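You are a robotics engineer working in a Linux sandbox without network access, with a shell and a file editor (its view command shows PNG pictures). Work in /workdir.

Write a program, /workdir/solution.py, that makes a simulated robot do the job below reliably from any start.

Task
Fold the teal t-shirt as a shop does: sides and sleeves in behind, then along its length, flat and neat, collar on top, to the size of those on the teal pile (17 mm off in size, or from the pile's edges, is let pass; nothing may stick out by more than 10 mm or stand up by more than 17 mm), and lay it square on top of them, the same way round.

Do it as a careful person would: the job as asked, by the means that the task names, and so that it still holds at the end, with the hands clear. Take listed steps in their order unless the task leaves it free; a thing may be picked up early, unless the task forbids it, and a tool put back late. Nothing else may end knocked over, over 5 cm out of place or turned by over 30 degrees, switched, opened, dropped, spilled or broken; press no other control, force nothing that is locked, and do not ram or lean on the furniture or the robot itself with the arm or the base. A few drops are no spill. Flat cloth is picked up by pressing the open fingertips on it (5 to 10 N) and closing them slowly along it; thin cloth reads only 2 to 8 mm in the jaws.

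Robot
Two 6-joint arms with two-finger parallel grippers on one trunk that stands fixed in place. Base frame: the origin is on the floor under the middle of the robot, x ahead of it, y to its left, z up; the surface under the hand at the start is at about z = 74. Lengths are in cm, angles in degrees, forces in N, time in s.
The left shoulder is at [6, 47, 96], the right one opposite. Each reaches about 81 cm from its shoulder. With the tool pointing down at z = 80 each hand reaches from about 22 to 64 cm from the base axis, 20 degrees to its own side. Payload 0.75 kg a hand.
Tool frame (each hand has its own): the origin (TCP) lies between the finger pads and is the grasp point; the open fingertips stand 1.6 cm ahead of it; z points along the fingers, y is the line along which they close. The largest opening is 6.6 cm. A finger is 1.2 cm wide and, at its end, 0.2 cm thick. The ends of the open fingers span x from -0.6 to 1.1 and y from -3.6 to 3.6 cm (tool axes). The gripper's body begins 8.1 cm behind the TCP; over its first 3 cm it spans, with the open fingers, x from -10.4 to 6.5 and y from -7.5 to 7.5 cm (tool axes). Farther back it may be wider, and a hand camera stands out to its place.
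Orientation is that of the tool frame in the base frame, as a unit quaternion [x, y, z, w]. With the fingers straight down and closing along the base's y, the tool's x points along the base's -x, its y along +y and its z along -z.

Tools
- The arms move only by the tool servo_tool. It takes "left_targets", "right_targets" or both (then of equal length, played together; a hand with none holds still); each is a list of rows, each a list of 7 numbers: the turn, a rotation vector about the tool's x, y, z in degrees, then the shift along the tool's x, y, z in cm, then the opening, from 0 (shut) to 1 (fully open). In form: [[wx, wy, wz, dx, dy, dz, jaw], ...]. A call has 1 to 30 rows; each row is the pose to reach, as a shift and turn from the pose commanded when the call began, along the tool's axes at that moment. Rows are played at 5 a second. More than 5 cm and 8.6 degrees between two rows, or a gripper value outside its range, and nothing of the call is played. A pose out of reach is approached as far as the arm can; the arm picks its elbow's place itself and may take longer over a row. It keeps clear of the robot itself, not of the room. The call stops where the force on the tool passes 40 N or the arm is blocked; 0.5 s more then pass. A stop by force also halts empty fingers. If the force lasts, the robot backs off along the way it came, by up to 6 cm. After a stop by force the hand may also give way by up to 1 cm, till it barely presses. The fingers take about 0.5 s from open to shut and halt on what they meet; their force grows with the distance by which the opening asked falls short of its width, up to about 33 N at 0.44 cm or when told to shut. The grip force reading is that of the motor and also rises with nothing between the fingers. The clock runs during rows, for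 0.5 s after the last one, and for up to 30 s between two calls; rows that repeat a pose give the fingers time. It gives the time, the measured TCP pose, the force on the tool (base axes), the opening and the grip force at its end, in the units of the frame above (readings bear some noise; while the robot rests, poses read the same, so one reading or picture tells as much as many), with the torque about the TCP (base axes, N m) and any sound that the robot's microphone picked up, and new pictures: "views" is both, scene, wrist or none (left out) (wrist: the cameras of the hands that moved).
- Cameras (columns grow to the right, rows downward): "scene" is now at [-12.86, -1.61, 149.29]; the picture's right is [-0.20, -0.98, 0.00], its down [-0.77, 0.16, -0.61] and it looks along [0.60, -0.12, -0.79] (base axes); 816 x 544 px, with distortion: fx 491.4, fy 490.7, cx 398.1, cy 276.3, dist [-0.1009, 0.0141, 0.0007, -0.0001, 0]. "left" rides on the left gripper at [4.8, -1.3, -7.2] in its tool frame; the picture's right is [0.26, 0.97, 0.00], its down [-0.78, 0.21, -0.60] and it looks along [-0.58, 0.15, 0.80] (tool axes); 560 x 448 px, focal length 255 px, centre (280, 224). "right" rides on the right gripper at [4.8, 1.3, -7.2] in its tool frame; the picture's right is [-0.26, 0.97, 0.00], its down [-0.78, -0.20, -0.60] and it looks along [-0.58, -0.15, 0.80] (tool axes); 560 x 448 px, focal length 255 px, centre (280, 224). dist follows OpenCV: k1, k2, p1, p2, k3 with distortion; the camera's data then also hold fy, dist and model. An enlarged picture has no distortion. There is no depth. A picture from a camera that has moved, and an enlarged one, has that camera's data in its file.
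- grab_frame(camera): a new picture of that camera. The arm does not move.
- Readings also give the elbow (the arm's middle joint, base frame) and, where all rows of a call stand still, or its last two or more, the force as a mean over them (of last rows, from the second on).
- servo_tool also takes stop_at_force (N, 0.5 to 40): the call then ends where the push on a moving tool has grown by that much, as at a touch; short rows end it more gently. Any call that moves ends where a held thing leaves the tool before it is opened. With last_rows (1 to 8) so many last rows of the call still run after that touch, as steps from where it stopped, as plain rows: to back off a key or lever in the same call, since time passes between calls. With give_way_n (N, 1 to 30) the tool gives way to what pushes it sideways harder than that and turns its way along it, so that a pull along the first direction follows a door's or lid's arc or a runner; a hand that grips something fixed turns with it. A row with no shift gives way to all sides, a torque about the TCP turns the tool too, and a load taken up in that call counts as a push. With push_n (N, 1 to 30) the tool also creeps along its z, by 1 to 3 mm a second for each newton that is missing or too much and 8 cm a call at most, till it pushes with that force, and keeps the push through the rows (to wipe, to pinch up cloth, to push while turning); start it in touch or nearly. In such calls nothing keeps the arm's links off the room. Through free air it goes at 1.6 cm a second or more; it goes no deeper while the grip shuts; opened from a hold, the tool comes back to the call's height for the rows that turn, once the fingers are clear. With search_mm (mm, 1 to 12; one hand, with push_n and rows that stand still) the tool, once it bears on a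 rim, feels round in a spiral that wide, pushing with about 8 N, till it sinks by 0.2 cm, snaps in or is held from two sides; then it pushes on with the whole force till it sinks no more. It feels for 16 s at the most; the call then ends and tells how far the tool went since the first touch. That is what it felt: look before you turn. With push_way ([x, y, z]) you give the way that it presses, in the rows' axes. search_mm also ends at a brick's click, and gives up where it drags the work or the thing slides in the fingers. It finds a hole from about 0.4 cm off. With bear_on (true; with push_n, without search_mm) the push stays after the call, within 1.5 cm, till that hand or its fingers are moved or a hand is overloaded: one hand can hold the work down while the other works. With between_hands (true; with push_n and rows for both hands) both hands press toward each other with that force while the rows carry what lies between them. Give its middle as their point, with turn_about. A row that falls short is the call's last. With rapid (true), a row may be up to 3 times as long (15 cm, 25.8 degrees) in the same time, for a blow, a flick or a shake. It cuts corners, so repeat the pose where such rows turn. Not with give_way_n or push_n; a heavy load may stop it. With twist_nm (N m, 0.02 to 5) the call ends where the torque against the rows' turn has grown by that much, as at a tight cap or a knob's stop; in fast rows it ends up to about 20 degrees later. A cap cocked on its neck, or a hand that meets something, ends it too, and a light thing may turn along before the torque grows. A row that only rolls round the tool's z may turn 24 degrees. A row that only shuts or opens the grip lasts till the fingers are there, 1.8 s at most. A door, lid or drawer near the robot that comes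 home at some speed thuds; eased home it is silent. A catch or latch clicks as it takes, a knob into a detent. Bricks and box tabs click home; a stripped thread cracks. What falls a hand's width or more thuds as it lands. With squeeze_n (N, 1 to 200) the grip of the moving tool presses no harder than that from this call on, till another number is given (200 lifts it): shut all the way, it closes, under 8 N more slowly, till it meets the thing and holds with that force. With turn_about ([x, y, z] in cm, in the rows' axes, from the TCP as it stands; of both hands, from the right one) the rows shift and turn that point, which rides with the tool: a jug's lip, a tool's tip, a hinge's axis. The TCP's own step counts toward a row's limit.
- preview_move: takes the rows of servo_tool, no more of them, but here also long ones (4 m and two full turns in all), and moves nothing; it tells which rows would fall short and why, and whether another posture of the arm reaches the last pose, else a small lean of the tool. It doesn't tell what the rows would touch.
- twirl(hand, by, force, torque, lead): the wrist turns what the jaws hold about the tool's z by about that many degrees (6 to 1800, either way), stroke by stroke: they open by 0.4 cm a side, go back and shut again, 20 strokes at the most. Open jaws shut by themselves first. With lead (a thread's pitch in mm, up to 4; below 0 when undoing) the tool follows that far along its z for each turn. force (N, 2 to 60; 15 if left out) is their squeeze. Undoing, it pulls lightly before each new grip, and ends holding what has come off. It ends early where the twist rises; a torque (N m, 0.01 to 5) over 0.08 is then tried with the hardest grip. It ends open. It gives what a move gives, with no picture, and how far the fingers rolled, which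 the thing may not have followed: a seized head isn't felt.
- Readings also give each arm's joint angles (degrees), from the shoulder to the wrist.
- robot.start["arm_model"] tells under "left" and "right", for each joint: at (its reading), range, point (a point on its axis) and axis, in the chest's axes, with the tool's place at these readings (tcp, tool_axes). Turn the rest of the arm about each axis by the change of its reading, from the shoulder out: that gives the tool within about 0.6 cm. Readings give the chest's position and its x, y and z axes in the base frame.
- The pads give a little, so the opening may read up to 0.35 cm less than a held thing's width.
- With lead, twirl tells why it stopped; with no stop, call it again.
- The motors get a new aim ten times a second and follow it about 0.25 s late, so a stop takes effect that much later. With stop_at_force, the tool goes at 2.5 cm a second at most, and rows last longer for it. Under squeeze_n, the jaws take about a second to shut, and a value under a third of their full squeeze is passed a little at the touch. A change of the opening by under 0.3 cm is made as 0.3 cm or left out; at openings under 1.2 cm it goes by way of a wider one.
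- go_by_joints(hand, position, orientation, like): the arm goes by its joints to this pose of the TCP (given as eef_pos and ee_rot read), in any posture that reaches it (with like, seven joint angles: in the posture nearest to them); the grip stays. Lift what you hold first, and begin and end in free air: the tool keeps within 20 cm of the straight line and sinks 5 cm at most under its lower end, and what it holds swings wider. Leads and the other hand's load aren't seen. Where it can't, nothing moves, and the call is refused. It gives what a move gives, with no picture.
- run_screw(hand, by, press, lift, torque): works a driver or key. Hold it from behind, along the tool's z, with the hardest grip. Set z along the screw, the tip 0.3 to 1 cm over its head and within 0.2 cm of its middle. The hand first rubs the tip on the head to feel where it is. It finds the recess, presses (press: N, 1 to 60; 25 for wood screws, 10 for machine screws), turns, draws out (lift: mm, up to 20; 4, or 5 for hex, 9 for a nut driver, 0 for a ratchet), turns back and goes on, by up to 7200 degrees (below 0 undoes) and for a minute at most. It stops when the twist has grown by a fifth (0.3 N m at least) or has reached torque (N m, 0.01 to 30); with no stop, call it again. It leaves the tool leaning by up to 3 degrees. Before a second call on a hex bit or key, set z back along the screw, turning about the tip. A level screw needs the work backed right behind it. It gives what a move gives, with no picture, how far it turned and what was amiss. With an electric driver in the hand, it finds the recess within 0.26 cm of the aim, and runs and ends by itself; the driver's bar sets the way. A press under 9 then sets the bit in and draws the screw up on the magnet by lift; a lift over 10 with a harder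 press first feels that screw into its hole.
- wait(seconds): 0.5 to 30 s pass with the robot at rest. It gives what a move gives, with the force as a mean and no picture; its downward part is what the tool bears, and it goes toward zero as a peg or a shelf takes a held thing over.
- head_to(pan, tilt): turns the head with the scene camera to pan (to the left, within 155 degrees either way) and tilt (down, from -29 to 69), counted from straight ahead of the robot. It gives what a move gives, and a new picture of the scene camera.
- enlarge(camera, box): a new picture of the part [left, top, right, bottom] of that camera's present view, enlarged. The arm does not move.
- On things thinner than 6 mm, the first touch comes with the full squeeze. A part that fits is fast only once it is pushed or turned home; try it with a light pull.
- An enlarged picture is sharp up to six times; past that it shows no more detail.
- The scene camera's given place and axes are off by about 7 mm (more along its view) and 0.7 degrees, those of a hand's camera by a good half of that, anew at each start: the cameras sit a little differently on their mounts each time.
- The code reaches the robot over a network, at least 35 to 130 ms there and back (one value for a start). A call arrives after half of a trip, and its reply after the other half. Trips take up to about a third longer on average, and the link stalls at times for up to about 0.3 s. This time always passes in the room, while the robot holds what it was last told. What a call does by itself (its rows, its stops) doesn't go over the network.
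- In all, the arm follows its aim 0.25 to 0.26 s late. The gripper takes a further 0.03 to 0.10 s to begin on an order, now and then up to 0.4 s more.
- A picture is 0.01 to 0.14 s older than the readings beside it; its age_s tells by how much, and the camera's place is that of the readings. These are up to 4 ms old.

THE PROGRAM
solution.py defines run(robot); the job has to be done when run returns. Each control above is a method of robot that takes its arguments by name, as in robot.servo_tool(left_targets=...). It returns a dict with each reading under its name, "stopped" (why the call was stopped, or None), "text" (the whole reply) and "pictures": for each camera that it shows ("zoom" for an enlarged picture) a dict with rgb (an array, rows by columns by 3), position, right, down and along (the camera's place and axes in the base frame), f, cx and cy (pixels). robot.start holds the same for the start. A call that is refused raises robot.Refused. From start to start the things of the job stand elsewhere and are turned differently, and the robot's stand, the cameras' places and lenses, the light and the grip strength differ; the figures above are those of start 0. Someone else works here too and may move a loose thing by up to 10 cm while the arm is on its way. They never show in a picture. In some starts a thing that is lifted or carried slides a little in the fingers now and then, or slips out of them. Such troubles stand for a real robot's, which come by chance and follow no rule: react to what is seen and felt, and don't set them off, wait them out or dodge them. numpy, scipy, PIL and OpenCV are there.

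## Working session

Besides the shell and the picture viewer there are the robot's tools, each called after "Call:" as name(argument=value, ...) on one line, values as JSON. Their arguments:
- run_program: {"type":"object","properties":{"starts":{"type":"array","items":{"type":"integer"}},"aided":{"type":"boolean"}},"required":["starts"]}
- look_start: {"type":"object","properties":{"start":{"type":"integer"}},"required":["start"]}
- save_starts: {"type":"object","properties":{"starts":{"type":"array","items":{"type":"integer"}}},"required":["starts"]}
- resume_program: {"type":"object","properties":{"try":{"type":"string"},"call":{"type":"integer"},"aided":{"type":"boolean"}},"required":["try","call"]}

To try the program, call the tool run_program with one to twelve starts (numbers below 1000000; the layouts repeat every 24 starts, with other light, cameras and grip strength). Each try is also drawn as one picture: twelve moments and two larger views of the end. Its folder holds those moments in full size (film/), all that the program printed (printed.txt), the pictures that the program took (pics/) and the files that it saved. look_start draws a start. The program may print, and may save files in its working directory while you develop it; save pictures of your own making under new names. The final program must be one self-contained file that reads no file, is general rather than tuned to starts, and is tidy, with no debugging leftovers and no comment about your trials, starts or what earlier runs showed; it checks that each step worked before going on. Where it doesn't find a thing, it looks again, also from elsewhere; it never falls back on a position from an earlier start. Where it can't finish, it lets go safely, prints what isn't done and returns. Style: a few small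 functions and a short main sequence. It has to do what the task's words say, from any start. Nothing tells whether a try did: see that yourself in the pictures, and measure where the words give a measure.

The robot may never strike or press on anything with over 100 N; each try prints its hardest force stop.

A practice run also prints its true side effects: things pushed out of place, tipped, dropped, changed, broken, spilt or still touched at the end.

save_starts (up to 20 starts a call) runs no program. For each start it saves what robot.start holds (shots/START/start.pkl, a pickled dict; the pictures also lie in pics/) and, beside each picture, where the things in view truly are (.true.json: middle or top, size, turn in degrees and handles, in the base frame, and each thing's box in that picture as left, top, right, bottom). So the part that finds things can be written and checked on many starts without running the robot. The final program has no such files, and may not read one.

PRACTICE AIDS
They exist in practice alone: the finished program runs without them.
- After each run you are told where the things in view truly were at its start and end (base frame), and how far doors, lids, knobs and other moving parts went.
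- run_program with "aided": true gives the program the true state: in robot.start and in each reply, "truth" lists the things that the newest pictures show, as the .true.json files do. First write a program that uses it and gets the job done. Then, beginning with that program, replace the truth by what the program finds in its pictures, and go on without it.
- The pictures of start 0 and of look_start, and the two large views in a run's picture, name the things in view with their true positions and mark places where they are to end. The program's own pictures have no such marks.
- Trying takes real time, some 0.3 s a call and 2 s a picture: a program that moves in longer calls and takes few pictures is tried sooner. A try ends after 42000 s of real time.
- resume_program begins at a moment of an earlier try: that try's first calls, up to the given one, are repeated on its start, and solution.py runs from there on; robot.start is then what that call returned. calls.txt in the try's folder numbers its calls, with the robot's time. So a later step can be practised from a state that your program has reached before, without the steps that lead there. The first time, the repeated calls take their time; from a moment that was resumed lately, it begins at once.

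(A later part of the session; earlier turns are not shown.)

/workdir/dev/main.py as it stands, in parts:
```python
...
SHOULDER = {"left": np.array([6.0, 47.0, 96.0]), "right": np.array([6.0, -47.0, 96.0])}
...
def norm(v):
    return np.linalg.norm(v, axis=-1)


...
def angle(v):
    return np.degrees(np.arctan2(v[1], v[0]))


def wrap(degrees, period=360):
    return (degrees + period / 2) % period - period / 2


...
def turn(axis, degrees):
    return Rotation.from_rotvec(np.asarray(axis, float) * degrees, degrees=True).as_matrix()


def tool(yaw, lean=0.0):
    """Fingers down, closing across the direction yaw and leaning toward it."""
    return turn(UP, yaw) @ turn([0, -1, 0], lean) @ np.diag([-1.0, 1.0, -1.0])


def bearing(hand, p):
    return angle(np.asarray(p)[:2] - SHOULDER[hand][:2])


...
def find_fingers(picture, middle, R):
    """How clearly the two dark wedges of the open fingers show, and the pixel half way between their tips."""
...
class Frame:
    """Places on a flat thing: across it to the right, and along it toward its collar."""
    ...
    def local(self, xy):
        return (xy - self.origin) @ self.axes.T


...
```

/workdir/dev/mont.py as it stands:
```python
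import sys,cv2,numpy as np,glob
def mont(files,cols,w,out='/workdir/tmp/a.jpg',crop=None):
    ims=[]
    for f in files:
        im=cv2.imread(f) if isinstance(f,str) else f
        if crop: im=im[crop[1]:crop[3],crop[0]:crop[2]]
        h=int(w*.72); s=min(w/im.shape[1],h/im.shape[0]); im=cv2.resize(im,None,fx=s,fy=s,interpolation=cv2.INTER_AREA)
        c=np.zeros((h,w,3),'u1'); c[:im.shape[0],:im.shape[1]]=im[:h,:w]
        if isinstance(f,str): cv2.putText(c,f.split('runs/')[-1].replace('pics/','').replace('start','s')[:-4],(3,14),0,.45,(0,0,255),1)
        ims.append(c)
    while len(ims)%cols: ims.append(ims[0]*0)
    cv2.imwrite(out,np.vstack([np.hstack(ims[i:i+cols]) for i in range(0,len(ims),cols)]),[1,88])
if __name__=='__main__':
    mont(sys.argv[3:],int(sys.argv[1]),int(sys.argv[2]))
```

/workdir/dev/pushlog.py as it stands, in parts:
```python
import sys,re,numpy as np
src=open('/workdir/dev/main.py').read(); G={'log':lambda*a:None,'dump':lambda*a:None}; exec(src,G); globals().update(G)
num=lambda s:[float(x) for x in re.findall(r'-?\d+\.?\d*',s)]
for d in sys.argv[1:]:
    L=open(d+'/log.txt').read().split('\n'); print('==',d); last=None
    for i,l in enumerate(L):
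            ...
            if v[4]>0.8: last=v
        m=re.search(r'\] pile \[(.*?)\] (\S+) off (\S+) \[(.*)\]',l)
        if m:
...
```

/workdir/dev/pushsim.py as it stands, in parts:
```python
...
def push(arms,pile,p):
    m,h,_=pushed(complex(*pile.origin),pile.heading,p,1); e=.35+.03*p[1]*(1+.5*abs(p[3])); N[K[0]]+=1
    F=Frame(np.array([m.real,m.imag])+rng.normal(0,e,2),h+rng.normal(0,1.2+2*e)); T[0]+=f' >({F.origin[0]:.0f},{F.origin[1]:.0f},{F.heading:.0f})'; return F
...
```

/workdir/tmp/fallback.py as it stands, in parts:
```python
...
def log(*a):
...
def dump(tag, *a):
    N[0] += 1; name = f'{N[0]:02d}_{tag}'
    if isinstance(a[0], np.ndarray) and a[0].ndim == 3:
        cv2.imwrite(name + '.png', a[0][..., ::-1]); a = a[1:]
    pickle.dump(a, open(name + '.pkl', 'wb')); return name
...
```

View /workdir/tmp/a.jpg

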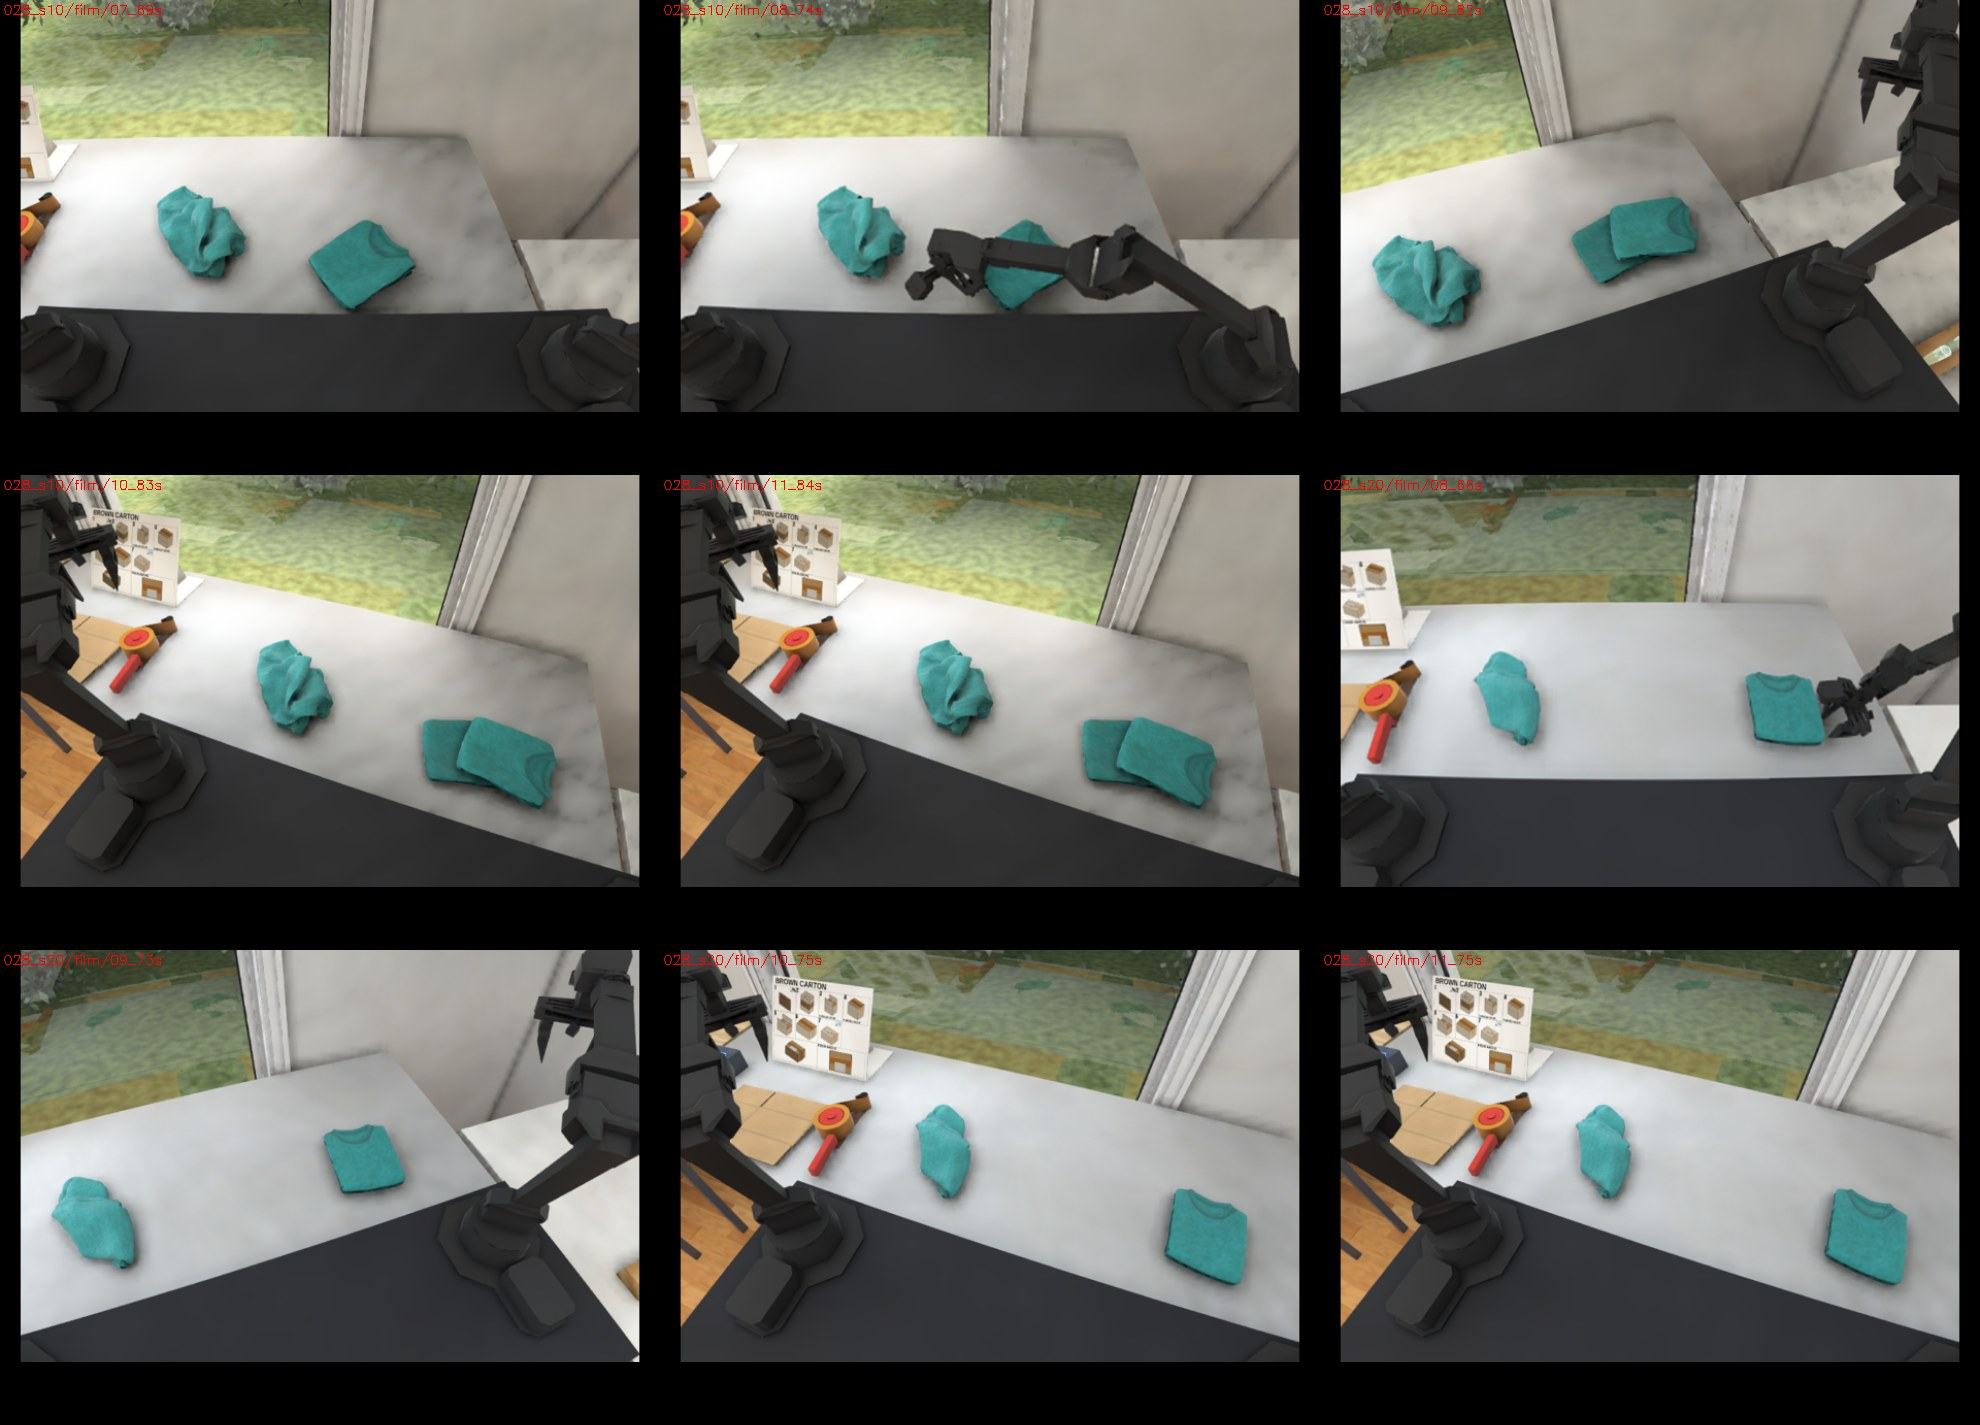

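```bash
cd /workdir; cat > dev/pushlog2.py <<'E'
import sys,re,numpy as np,glob,pickle
src=open('/workdir/dev/main.py').read(); G={'log':lambda*a:None,'dump':lambda*a:None}; exec(src,G); globals().update(G)
num=lambda s:[float(x) for x in re.findall(r'-?\d+\.?\d*',s)]
OUT=[]
for d in sys.argv[1:]:
    L=open(d+'/log.txt').read().split('\n'); last=None
    for i,l in enumerate(L):
        if 'pile?' in l: 
            v=num(l.split('pile?')[1])
            if v[4]>0.8: last=v
        m=re.search(r'\] pile \[(.*?)\] (\S+) off (\S+) \[(.*)\]',l)
        if m:
            o=num(m[1]); h=float(m[2]); push=num(m[4]); j=next(k for k in range(i,len(L)) if 'expect' in L[k] or k==len(L)-1)
            ts=[x for x in L[i:j] if x.startswith('  t=')]
            ex=num(L[j].split('expect')[1]); aft=[num(x.split('pile?')[1]) for x in L[j:j+4] if 'pile?' in x]; aft=min(aft,key=lambda v:norm(np.subtract(v[:2],ex[:2])))
            g=lambda x,k:np.array(num(re.search(k+r'\[(.*?)\]',x)[1])); P=[g(x,'r ') for x in ts]; E=[g(x,' e') for x in ts]; F=[g(x,'F') for x in ts]
            r=[norm(p[:2]-SHOULDER['right'][:2]) for p in P]; rel=[wrap(hh+push[0]-bearing('right',p)) for hh,p in ((h,P[1]),(ex[2],P[2]))]
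            err=Frame(ex[:2],ex[2]+push[0]).local(np.array(aft[:2])); lean=[int(re.search(r'lean(\d+)',x)[1]) for x in ts[1:3]]
            OUT.append(dict(d=d[-2:],o=o,h=h,push=push,r=r[1:3],rel=rel,z=[P[1][2],P[2][2]],ez=[E[1][2],E[2][2]],Fz=F[2][2],a0=last[3],a1=aft[3],err=[*err,wrap(aft[2]-ex[2],90)],stop='stopped' in ts[2],lean=lean))
pickle.dump(OUT,open('/workdir/tmp/pushes.pkl','wb'))
for q in OUT:
    if q['stop'] or abs(q['err'][2])>7 or norm(q['err'][:2])>2.5 or q['a1']-q['a0']>30 or q['Fz']>14: print(q['d'],np.round(q['o']),q['h'],q['push'],'r',np.round(q['r']),'rel',np.round(q['rel']),'lean',q['lean'],'z',q['z'],'ez',q['ez'],'F',q['Fz'],round(q['a0']),round(q['a1']),np.round(q['err'],1),'STOP'*q['stop'])
print(len(OUT)); e=np.array([q['err'] for q in OUT if not q['stop']]); print(np.percentile(e,[5,25,50,75,95],axis=0))
E
python3 dev/pushlog2.py runs/028_start* | sed 's/np.float64//g'
```

```text
10 [ 52. -20.] -14.0 [180.0, 18.0, 0.0, -2.7] r [61. 42.] rel [147.  80.] lean [10, 18] z [(0.6), (0.3)] ez [(0.4), (0.2)] F 5.0 401 397 [-2.9  0.9  7.4] 
10 [35. -9.] -55.2 [0.0, 18.0, -0.15, -2.7] r [55. 51.] rel [-120. -142.] lean [14, 18] z [(0.6), (0.4)] ez [(0.3), (1.6)] F 14.0 397 568 [ 2.4 -5.9 15.5] 
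13 [ 56. -24.] -12.7 [180.0, 23.0, 0.0, -2.7] r [63. 41.] rel [152.  65.] lean [18, 18] z [(0.7), (0.8)] ez [(-0.1), (-0.7)] F -3.0 408 388 [-3.5  1.1 16.3] 
13 [35. -8.] -58.5 [0.0, 23.0, 0.0, -1.4] r [57. 47.] rel [-123. -128.] lean [4, 18] z [(0.5), (-0.1)] ez [(0.8), (0.3)] F 5.0 388 406 [-0.4 -0.6 10.2] 
13 [ 38. -10.] -87.2 [0.0, 23.0, 0.0, 2.7] r [56. 37.] rel [-149.  -55.] lean [4, 18] z [(0.5), (0.1)] ez [(0.6), (0.1)] F 0.0 396 417 [ 0.9 -2.3 -3.7] STOP
13 [ 49. -38.] -42.6 [180.0, 18.0, 0.0, -2.7] r [50. 35.] rel [140.  63.] lean [18, 18] z [(0.7), (1.4)] ez [(-0.7), (-1.2)] F -4.0 405 409 [-2.5  1.5 13.5] 
13 [ 50. -17.] -73.6 [0.0, 1.5, 0.0, -2.7] r [62. 62.] rel [-118. -119.] lean [28, 24] z [(0.8), (0.9)] ez [(-0.1), (-0.4)] F 3.0 429 461 [-0.4  2.1  1.7] 
15 [ 55. -14.] -28.6 [180.0, 9.0, -0.15, -2.7] r [64. 52.] rel [129.  97.] lean [28, 18] z [(0.8), (0.1)] ez [(0.6), (0.4)] F 6.0 395 390 [-1.2  0.5  7.9] 
15 [ 46. -10.] -45.0 [0.0, 11.0, 0.0, -1.4] r [58. 58.] rel [-101. -103.] lean [18, 15] z [(0.9), (0.4)] ez [(0.5), (0.0)] F 10.0 390 404 [-1.1 -0.6  7.4] 
15 [ 42. -23.] -65.5 [90.0, 14.0, 0.0, 2.7] r [32. 51.] rel [-4. 36.] lean [18, 18] z [(0.7), (0.3)] ez [(0.4), (0.4)] F 2.0 400 400 [-0.5 -0.4  8. ] 
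15 [37. -7.] -29.7 [0.0, 18.0, 0.0, -2.7] r [55. 57.] rel [ -96. -119.] lean [2, 4] z [(0.5), (0.1)] ez [(0.5), (0.3)] F 1.0 392 423 [-1.1  0.6  9.6] 
19 [ 47. -21.] -35.1 [180.0, 11.0, 0.0, -2.7] r [51. 41.] rel [128.  83.] lean [18, 18] z [(0.7), (1.7)] ez [(-1.0), (-0.4)] F 0.0 410 415 [-2.   1.6 11.7] 
19 [ 37. -12.] -53.1 [0.0, 18.0, 0.0, -2.7] r [55. 50.] rel [-114. -135.] lean [18, 18] z [(0.7), (-0.1)] ez [(0.8), (0.2)] F 6.0 415 431 [0.1 0.2 9. ] 
19 [ 52. -16.] -65.7 [0.0, 7.0, 0.0, -2.7] r [63. 62.] rel [-111. -120.] lean [13, 28] z [(1.1), (0.1)] ez [(0.7), (0.8)] F 5.0 436 471 [-1.5  0.9  6.7] 
20 [ 41. -40.] 1.0 [90.0, 23.0, 0.0, -2.7] r [31. 44.] rel [98. -8.] lean [18, 18] z [(0.7), (0.3)] ez [(0.4), (0.5)] F 1.0 413 391 [  7.8 -16.9 -36. ] STOP
21 [ 42. -45.] -28.3 [90.0, 23.0, -0.15, -1.4] r [31. 44.] rel [76.  8.] lean [18, 18] z [(0.7), (0.2)] ez [(0.4), (0.1)] F 1.0 400 386 [  7.5 -17.6  26.8] STOP
22 [ 50. -33.] -29.3 [180.0, 14.0, -0.15, -2.7] r [54. 37.] rel [145.  96.] lean [10, 18] z [(0.6), (0.3)] ez [(0.4), (-0.1)] F 6.0 400 397 [0.  0.5 8.6] 
22 [ 42. -30.] -71.0 [180.0, 14.0, 0.15, -1.4] r [37. 37.] rel [103.  58.] lean [18, 18] z [(0.7), (0.6)] ez [(0.1), (-0.2)] F -2.0 403 395 [-2.3  0.   7.4] 
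22 [ 51. -37.] -21.2 [90.0, 18.0, 0.15, 2.7] r [43. 57.] rel [71. 97.] lean [18, 16] z [(0.7), (0.5)] ez [(0.1), (0.4)] F 2.0 415 408 [-2.4 -1.3  5.5] 
22 [ 57. -29.] -30.7 [180.0, 23.0, -0.15, -2.7] r [61. 42.] rel [140.  50.] lean [12, 18] z [(0.6), (0.3)] ez [(0.4), (-0.2)] F 0.0 408 415 [-0.3  0.6 10.7] 
22 [38. -9.] -93.3 [0.0, 23.0, 0.15, 2.7] r [59. 34.] rel [-152.  -66.] lean [4, 18] z [(0.5), (-0.2)] ez [(0.9), (0.4)] F 5.0 399 398 [-3.1 -0.9 -2.5] 
23 [36. -6.] -95.2 [0.0, 23.0, 0.0, 2.7] r [60. 36.] rel [-159.  -73.] lean [8, 18] z [(0.6), (0.2)] ez [(0.4), (-0.1)] F 4.0 394 415 [  1.9   0.2 -12.3] 
23 [ 51. -19.] -93.3 [270.0, 9.0, 0.0, 0.0] r [62. 53.] rel [151. 145.] lean [12, 14] z [(0.6), (0.4)] ez [(0.3), (-0.3)] F 0.0 406 403 [ 0.9  0.3 -7.4] 
23 [39. -8.] -96.2 [90.0, 11.0, 0.0, 0.0] r [45. 51.] rel [-67. -55.] lean [2, 18] z [(0.5), (0.2)] ez [(0.5), (0.4)] F 2.0 401 433 [ 0.7  0.1 -2.8] 
23 [ 48. -12.] -118.3 [270.0, 7.0, 0.0, 2.7] r [63. 61.] rel [120. 129.] lean [32, 12] z [(0.9), (0.0)] ez [(0.6), (0.3)] F 4.0 428 404 [ 0.7 -0.1 -7.6] 
23 [ 48. -11.] -96.2 [0.0, 18.0, 0.15, 2.7] r [63. 42.] rel [-147.  -82.] lean [18, 18] z [(0.7), (0.3)] ez [(0.3), (-0.2)] F 2.0 439 433 [ 1.3  0.5 -8.1] 
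23 [ 50. -31.] -55.7 [180.0, 11.0, 0.0, 2.7] r [56. 53.] rel [116. 129.] lean [14, 18] z [(0.6), (0.3)] ez [(0.4), (-0.3)] F 2.0 433 408 [ 1.5  1.1 -9.3] 
t3 [ 49. -43.] -21.5 [90.0, 7.0, -0.15, -2.7] r [36. 37.] rel [76. 42.] lean [18, 18] z [(0.7), (0.5)] ez [(0.2), (-0.3)] F -1.0 408 406 [ 1.5 -1.  -9.4] 
t3 [ 52. -38.] -49.8 [180.0, 23.0, 0.0, -1.4] r [52. 40.] rel [133.  71.] lean [18, 18] z [(0.7), (1.1)] ez [(-0.4), (-0.8)] F -3.0 406 413 [ 1.6 -0.2 -8. ] 
t3 [ 43. -21.] -92.8 [270.0, 5.5, 0.15, 0.6] r [54. 48.] rel [150. 148.] lean [12, 18] z [(0.6), (0.4)] ez [(0.3), (-0.4)] F 2.0 415 411 [-0.2 -0.1 -9.5] 
t3 [ 37. -20.] -99.0 [180.0, 9.0, 0.15, 1.4] r [33. 42.] rel [56. 59.] lean [18, 18] z [(0.7), (0.3)] ez [(0.4), (0.4)] F 2.0 411 408 [-0.8 -0.3 -8.7] 
t3 [ 35. -24.] -86.6 [0.0, 23.0, 0.0, 2.7] r [43. 30.] rel [-143.  -34.] lean [18, 18] z [(0.7), (0.9)] ez [(-0.2), (-0.2)] F 0.0 400 416 [  2.    0.1 -14.5] 
t3 [ 49. -42.] -24.8 [90.0, 9.0, -0.15, -2.7] r [36. 39.] rel [71. 28.] lean [18, 18] z [(0.7), (0.5)] ez [(0.1), (-0.2)] F 0.0 414 431 [ 1.5 -1.  -9.9] 
t3 [ 50. -23.] -92.7 [270.0, 7.0, 0.15, 0.6] r [60. 53.] rel [154. 153.] lean [6, 14] z [(0.6), (0.2)] ez [(0.4), (0.3)] F 1.0 426 410 [  0.7  -0.1 -10. ] 
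t3 [40. -9.] -94.0 [0.0, 23.0, 0.15, 1.4] r [61. 38.] rel [-150. -102.] lean [10, 18] z [(0.6), (0.2)] ez [(0.4), (0.1)] F 5.0 405 409 [  2.1  -0.8 -10.2] 
t3 [ 39. -33.] -72.0 [90.0, 18.0, 0.15, 1.4] r [25. 45.] rel [-6. 26.] lean [6, 18] z [(0.6), (0.1)] ez [(0.6), (0.5)] F 2.0 409 427 [-1.2 -2.6 -5.7] 
t3 [ 58. -22.] -35.8 [270.0, 14.0, 0.15, 1.4] r [67. 51.] rel [-157. -133.] lean [28, 18] z [(0.8), (0.4)] ez [(0.2), (-0.0)] F 10.0 420 409 [ 2.  -0.4 -9.6] 
t3 [ 50. -34.] -22.8 [270.0, 9.0, -0.15, 0.0] r [53. 46.] rel [-139. -129.] lean [18, 18] z [(0.7), (0.9)] ez [(-0.2), (-0.3)] F 6.0 410 408 [ 1.2 -0.6 -7.9] 
t6 [ 56. -33.] -25.6 [180.0, 23.0, -0.15, -2.7] r [61. 38.] rel [149.  63.] lean [10, 18] z [(0.6), (0.8)] ez [(-0.1), (-0.6)] F -2.0 424 394 [-1.3  0.7 11.9] 
t6 [39. -9.] -90.0 [0.0, 23.0, 0.15, 2.7] r [59. 36.] rel [-149.  -60.] lean [4, 18] z [(0.5), (-0.1)] ez [(0.8), (0.3)] F 5.0 394 431 [-0.7  0.6 -4.7] 
t6 [ 56. -34.] -26.6 [180.0, 23.0, -0.15, -2.7] r [60. 37.] rel [149.  61.] lean [8, 18] z [(0.6), (0.6)] ez [(0.0), (-0.5)] F 1.0 434 394 [-1.3  0.9 12.2] 
t6 [ 39. -16.] -76.5 [0.0, 14.0, -0.15, -2.7] r [55. 49.] rel [-130. -147.] lean [10, 18] z [(0.6), (-0.2)] ez [(0.8), (0.2)] F 6.0 394 400 [-0.2  0.1  8.3] 
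t6 [ 38. -10.] -90.0 [0.0, 23.0, 0.15, 2.7] r [58. 35.] rel [-150.  -60.] lean [0, 18] z [(0.5), (0.1)] ez [(0.6), (0.0)] F 2.0 394 426 [-1.1  0.4 -1.4] 
t6 [ 48. -31.] -29.3 [90.0, 23.0, 0.15, 2.7] r [39. 62.] rel [53. 91.] lean [18, 19] z [(0.7), (1.0)] ez [(0.2), (0.2)] F 1.0 426 412 [-2.8 -1.2  5.7] 
t7 [ 37. -35.] 2.2 [90.0, 23.0, -0.15, -2.7] r [29. 43.] rel [ 91. -17.] lean [18, 18] z [(0.7), (0.3)] ez [(0.4), (0.2)] F 2.0 405 410 [ 4.9 -0.9 -9. ] 
t7 [ 47. -21.] -75.0 [270.0, 5.5, 0.0, -2.7] r [59. 50.] rel [170. 155.] lean [2, 18] z [(0.5), (0.4)] ez [(0.3), (-0.3)] F 4.0 419 415 [ 1.1 -0.3 -7.3] 
t7 [ 42. -20.] -97.2 [180.0, 11.0, -0.15, 0.6] r [40. 46.] rel [63. 55.] lean [18, 18] z [(0.7), (0.5)] ez [(0.2), (0.2)] F 2.0 415 410 [ 1.6  0.1 -8.8] 
t7 [38. -8.] -94.5 [0.0, 23.0, 0.0, 2.7] r [59. 36.] rel [-156.  -67.] lean [4, 18] z [(0.5), (0.4)] ez [(0.3), (-0.2)] F 4.0 388 404 [ 0.6 -0.4 -9.8] 
t7 [ 47. -29.] -42.2 [180.0, 11.0, 0.0, 2.7] r [55. 50.] rel [125. 138.] lean [12, 18] z [(0.6), (0.4)] ez [(0.3), (-0.3)] F 5.0 404 408 [  1.2   0.9 -13.6] 
t7 [ 51. -19.] -72.8 [270.0, 4.0, 0.0, -0.6] r [64. 58.] rel [168. 165.] lean [16, 2] z [(0.7), (0.2)] ez [(0.4), (-0.1)] F 2.0 421 400 [ 1.1  0.6 -8.7] 
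t7 [ 46. -22.] -88.5 [270.0, 4.0, 0.15, -0.6] r [56. 51.] rel [158. 152.] lean [6, 18] z [(0.6), (0.4)] ez [(0.3), (-0.3)] F 5.0 408 403 [-0.  -0.  -8.9] 
t7 [ 44. -11.] -97.3 [270.0, 5.5, 0.15, 1.4] r [61. 57.] rel [137. 138.] lean [10, 2] z [(0.6), (-0.1)] ez [(0.6), (0.3)] F 2.0 399 391 [ 0.6  0.4 -7.1] 
t7 [ 47. -12.] -105.5 [270.0, 9.0, 0.15, 1.4] r [62. 57.] rel [132. 135.] lean [16, 2] z [(0.7), (0.4)] ez [(0.1), (-0.4)] F 0.0 421 393 [ 0.5  0.2 -8.4] 
t7 [ 48. -10.] -99.7 [270.0, 9.0, -0.15, 0.6] r [65. 57.] rel [135. 133.] lean [28, 4] z [(0.8), (0.3)] ez [(0.3), (-0.2)] F 0.0 422 391 [ 1.2  1.1 -7.7] 
t7 [36. -7.] -95.0 [0.0, 23.0, 0.0, 2.7] r [59. 34.] rel [-159.  -72.] lean [4, 18] z [(0.5), (0.5)] ez [(0.2), (-0.3)] F -2.0 384 409 [  1.   -0.2 -10.9] 
t7 [ 45. -28.] -43.8 [180.0, 5.5, 0.15, 2.7] r [51. 51.] rel [123. 128.] lean [18, 18] z [(0.7), (1.3)] ez [(-0.6), (-1.2)] F -1.0 409 407 [ 0.1  1.8 -9.1] 
t7 [ 39. -24.] -38.1 [0.0, 14.0, 0.15, 2.7] r [36. 37.] rel [-92. -22.] lean [2, 18] z [(0.5), (0.1)] ez [(0.6), (0.3)] F 2.0 407 428 [ -1.5  -4.  -10.6] STOP
t7 [ 48. -29.] -10.9 [180.0, 11.0, -0.15, 1.4] r [59. 48.] rel [149. 156.] lean [4, 18] z [(0.5), (1.1)] ez [(-0.5), (-1.1)] F 2.0 428 413 [ 1.6  1.7 -8.1] 
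t9 [45. -8.] -38.3 [0.0, 18.0, 0.0, -2.7] r [59. 61.] rel [ -96. -121.] lean [19, 20] z [(1.0), (0.3)] ez [(0.4), (0.6)] F 2.0 395 439 [-1.9  1.2 10.1] 
t9 [ 42. -31.] 27.9 [90.0, 23.0, -0.15, -2.7] r [39. 41.] rel [110.   4.] lean [18, 18] z [(0.7), (0.8)] ez [(-0.1), (0.4)] F 2.0 412 404 [ 4.1 -1.2 -7.2] 
205
[[-1.77293489 -1.02389806 -9.36      ]
 [-0.55851085 -0.32976117 -4.4       ]
 [ 0.12240133  0.11664465 -1.35      ]
 [ 0.79484575  0.5334507   1.99      ]
 [ 1.73980842  1.14151759  8.95      ]]
```

```bash
cd /workdir; cat > dev/pushfit.py <<'E'
import pickle,numpy as np,glob
src=open('/workdir/dev/main.py').read(); G={'log':lambda*a:None,'dump':lambda*a:None}; exec(src,G); globals().update(G)
np.set_printoptions(precision=2,suppress=True,linewidth=200)
Q=[q for q in pickle.load(open('tmp/pushes.pkl','rb')) if not q['stop'] and q['a1']<520]
ds=sorted({q['d'] for q in Q})
def feats(q):
    side,a,slip,c=q['push']; g=1-np.exp(-a/5); ex=max(abs(c)-1.4,0)*np.sign(c); f=np.sign(90-abs(np.mean(np.abs(q['rel']))))
    return [g*c,g*ex,g*slip,g*a/10*c,g*np.sin(np.radians(q['rel'][1])),g*np.cos(np.radians(q['rel'][1])),g*(side==180),g*(side==0),abs(c)*g]+[g*(q['d']==d) for d in ds]
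X=np.array([feats(q) for q in Q]); Y=np.array([q['err'] for q in Q])
print('c ex slip ac sin cos s180 s0 |c|',ds)
for k in range(3):
    w=np.linalg.lstsq(np.vstack([X,.2*np.eye(X.shape[1])]),np.append(Y[:,k],np.zeros(X.shape[1])),rcond=None)[0]; print(w[:9],w[9:],'sd',Y[:,k].std(),(Y[:,k]-X@w).std())
for c in (-2.7,-1.4,-.6,0,.6,1.4,2.7):
    for s in (-.15,0,.15):
        e=np.array([q['err'] for q in Q if q['push'][2:]==[s,c] and q['push'][1]>3])
        if len(e): print(c,s,len(e),e.mean(0),e.std(0))
from scipy.optimize import minimize
for d in ds:
    sights,err,_=pickle.load(open(glob.glob(f'runs/028_start{d.strip("t")}/*_cal.pkl')[0],'rb')); out=[]
    for hand,m,pic,px in sights:
        if hand=='left': continue
        R=tool(angle(m[:2]-pic['position'][:2])); best=max((find_fingers(pic,m,R@turn([a,0,c],1))[0],a,c) for a in range(-6,7,2) for c in range(-8,9,2)); out.append(best[1:])
    print(d,out)
E
python3 dev/pushfit.py
```

```text
c ex slip ac sin cos s180 s0 |c| ['10', '13', '15', '19', '22', '23', 't3', 't6', 't7', 't9']
[ 0.09  0.08 -7.3  -0.02 -0.36  0.06 -0.5  -0.43 -0.08] [-1.59  0.    0.03  0.73 -0.15  1.22  1.61 -0.11  1.28  0.63] sd 1.141076725664752 0.7379706884561003
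[ 0.08 -0.02 -0.24 -0.05 -0.22 -0.69  0.97  0.06  0.1 ] [-0.04 -0.32 -0.46  0.09 -0.65 -0.07 -0.87 -0.42 -0.1  -0.65] sd 0.6907108357185625 0.4979184735774347
[ 0.21 -1.1   9.87 -0.67  1.48  0.81  1.63  4.02  0.45] [ -0.95   0.73   1.21  -2.09  -0.53  -7.18 -10.68   0.06  -9.31  -4.44] sd 5.451415548048049 3.2491947429884425
-2.7 -0.15 24 [0.9  0.06 0.97] [1.47 0.59 6.68]
-2.7 0 17 [-0.8   0.41  4.74] [1.48 0.76 6.83]
-1.4 -0.15 2 [ 0.29 -0.69  4.7 ] [0.01 0.26 1.66]
-1.4 0 5 [ 0.01 -0.36  0.47] [0.96 0.21 7.19]
-1.4 0.15 7 [-0.94  0.11  1.64] [0.86 0.3  3.73]
-0.6 -0.15 4 [ 0.74  0.19 -1.88] [0.18 0.65 1.37]
-0.6 0 4 [-0.19  0.4  -0.77] [1.   0.15 5.19]
-0.6 0.15 5 [-0.49 -0.3  -0.82] [0.42 0.93 5.25]
0 -0.15 7 [ 0.92  0.07 -2.79] [0.19 0.42 3.38]
0 0 6 [ 0.45  0.1  -1.35] [0.38 0.28 3.19]
0 0.15 6 [-0.8  -0.14 -0.47] [0.75 0.25 3.26]
0.6 -0.15 6 [ 1.12  0.59 -3.83] [0.34 0.75 4.31]
0.6 0 3 [ 0.55  0.27 -4.6 ] [0.58 0.39 1.38]
0.6 0.15 11 [-0.06  0.24 -4.08] [0.79 0.46 3.77]
1.4 -0.15 6 [ 0.99 -0.   -3.66] [0.43 0.98 2.48]
1.4 0 7 [ 0.12 -0.26 -0.87] [0.31 0.42 1.76]
1.4 0.15 8 [ 0.37 -0.55 -6.58] [1.15 0.84 3.26]
2.7 0 18 [ 0.6   0.16 -5.24] [0.74 0.65 6.01]
2.7 0.15 22 [-0.84 -0.01 -0.65] [1.14 0.92 4.24]
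10 [(-2, -4), (0, -4), (2, -2), (2, -2)]
13 [(-2, -2), (-2, -2), (-2, -2), (-2, -2)]
15 [(-2, -4), (2, 0), (2, 0), (0, -2)]
19 [(-2, -4), (0, -2), (0, -2), (0, 0)]
22 [(-2, 0), (0, 0), (0, 2), (0, 2)]
23 [(0, 4), (-2, 0), (0, 2), (0, 4)]
t3 [(-6, 2), (-4, 4), (-4, 4), (-4, 4)]
t6 [(0, 0), (-2, -2), (0, 2), (0, 2)]
t7 [(6, 6), (0, 2), (-2, -2), (-2, -2)]
t9 [(-4, -2), (-4, -2), (-4, -2), (-2, 2)]
```

```bash
cd /workdir; python3 dev/mont.py 4 490 $(for s in 3 7 23 9 6 13 15 19 22; do ls runs/028_start$s/*z_station.png; done); grep -h "true pile" runs/028_start{3,7,23,9,6,13,15,19,22}/log.txt | head -40; grep -h SLABS runs/028*/log.txt | grep -v "SLABS \[\]" | head -30; grep -A3 -B8 TOPSLIDE runs/028_start{3,6,9,15}/log.txt | cut -c1-200 | grep -v "t="
```

```text
runs/028_start3/log.txt:[1471|313] TOPSLIDE
runs/028_start3/log.txt-[1472|313]   pile? [ 46.87 -45.77] [-32.25 410.35   0.9 ]
runs/028_start3/log.txt-[1474|313] SLABS [] seen [ 46.87 -45.77] -32.2
--
runs/028_start6/log.txt:[1353|284] TOPSLIDE
runs/028_start6/log.txt-[1354|284]   pile? [46.17 34.94] [ 16.76 489.31   0.72]
runs/028_start6/log.txt-[1354|284]   pile? [ 56.07 -23.94] [ 11.7  419.07   0.91]
runs/028_start6/log.txt-[1356|284] SLABS [] seen [ 56.07 -23.94] 11.7
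--
runs/028_start9/log.txt:[1433|303] TOPSLIDE
runs/028_start9/log.txt-[1434|303]   pile? [44.8 32. ] [ 38.94 405.06   0.74]
runs/028_start9/log.txt-[1434|303]   pile? [ 42.55 -33.31] [ 29.84 400.79   0.92]
runs/028_start9/log.txt-[1436|303] SLABS [] seen [ 42.55 -33.31] 29.8
--
runs/028_start15/log.txt-[1380|298] RES home 0.33633448282877604
runs/028_start15/log.txt:[1405|309] TOPSLIDE
runs/028_start15/log.txt-[1407|309]   pile? [44.7  34.14] [-50.05 460.16   0.73]
runs/028_start15/log.txt-[1407|309]   pile? [ 53.58 -18.3 ] [-22.01 400.5    0.9 ]
runs/028_start15/log.txt-[1409|309] SLABS [] seen [ 53.58 -18.3 ] -22.0
```

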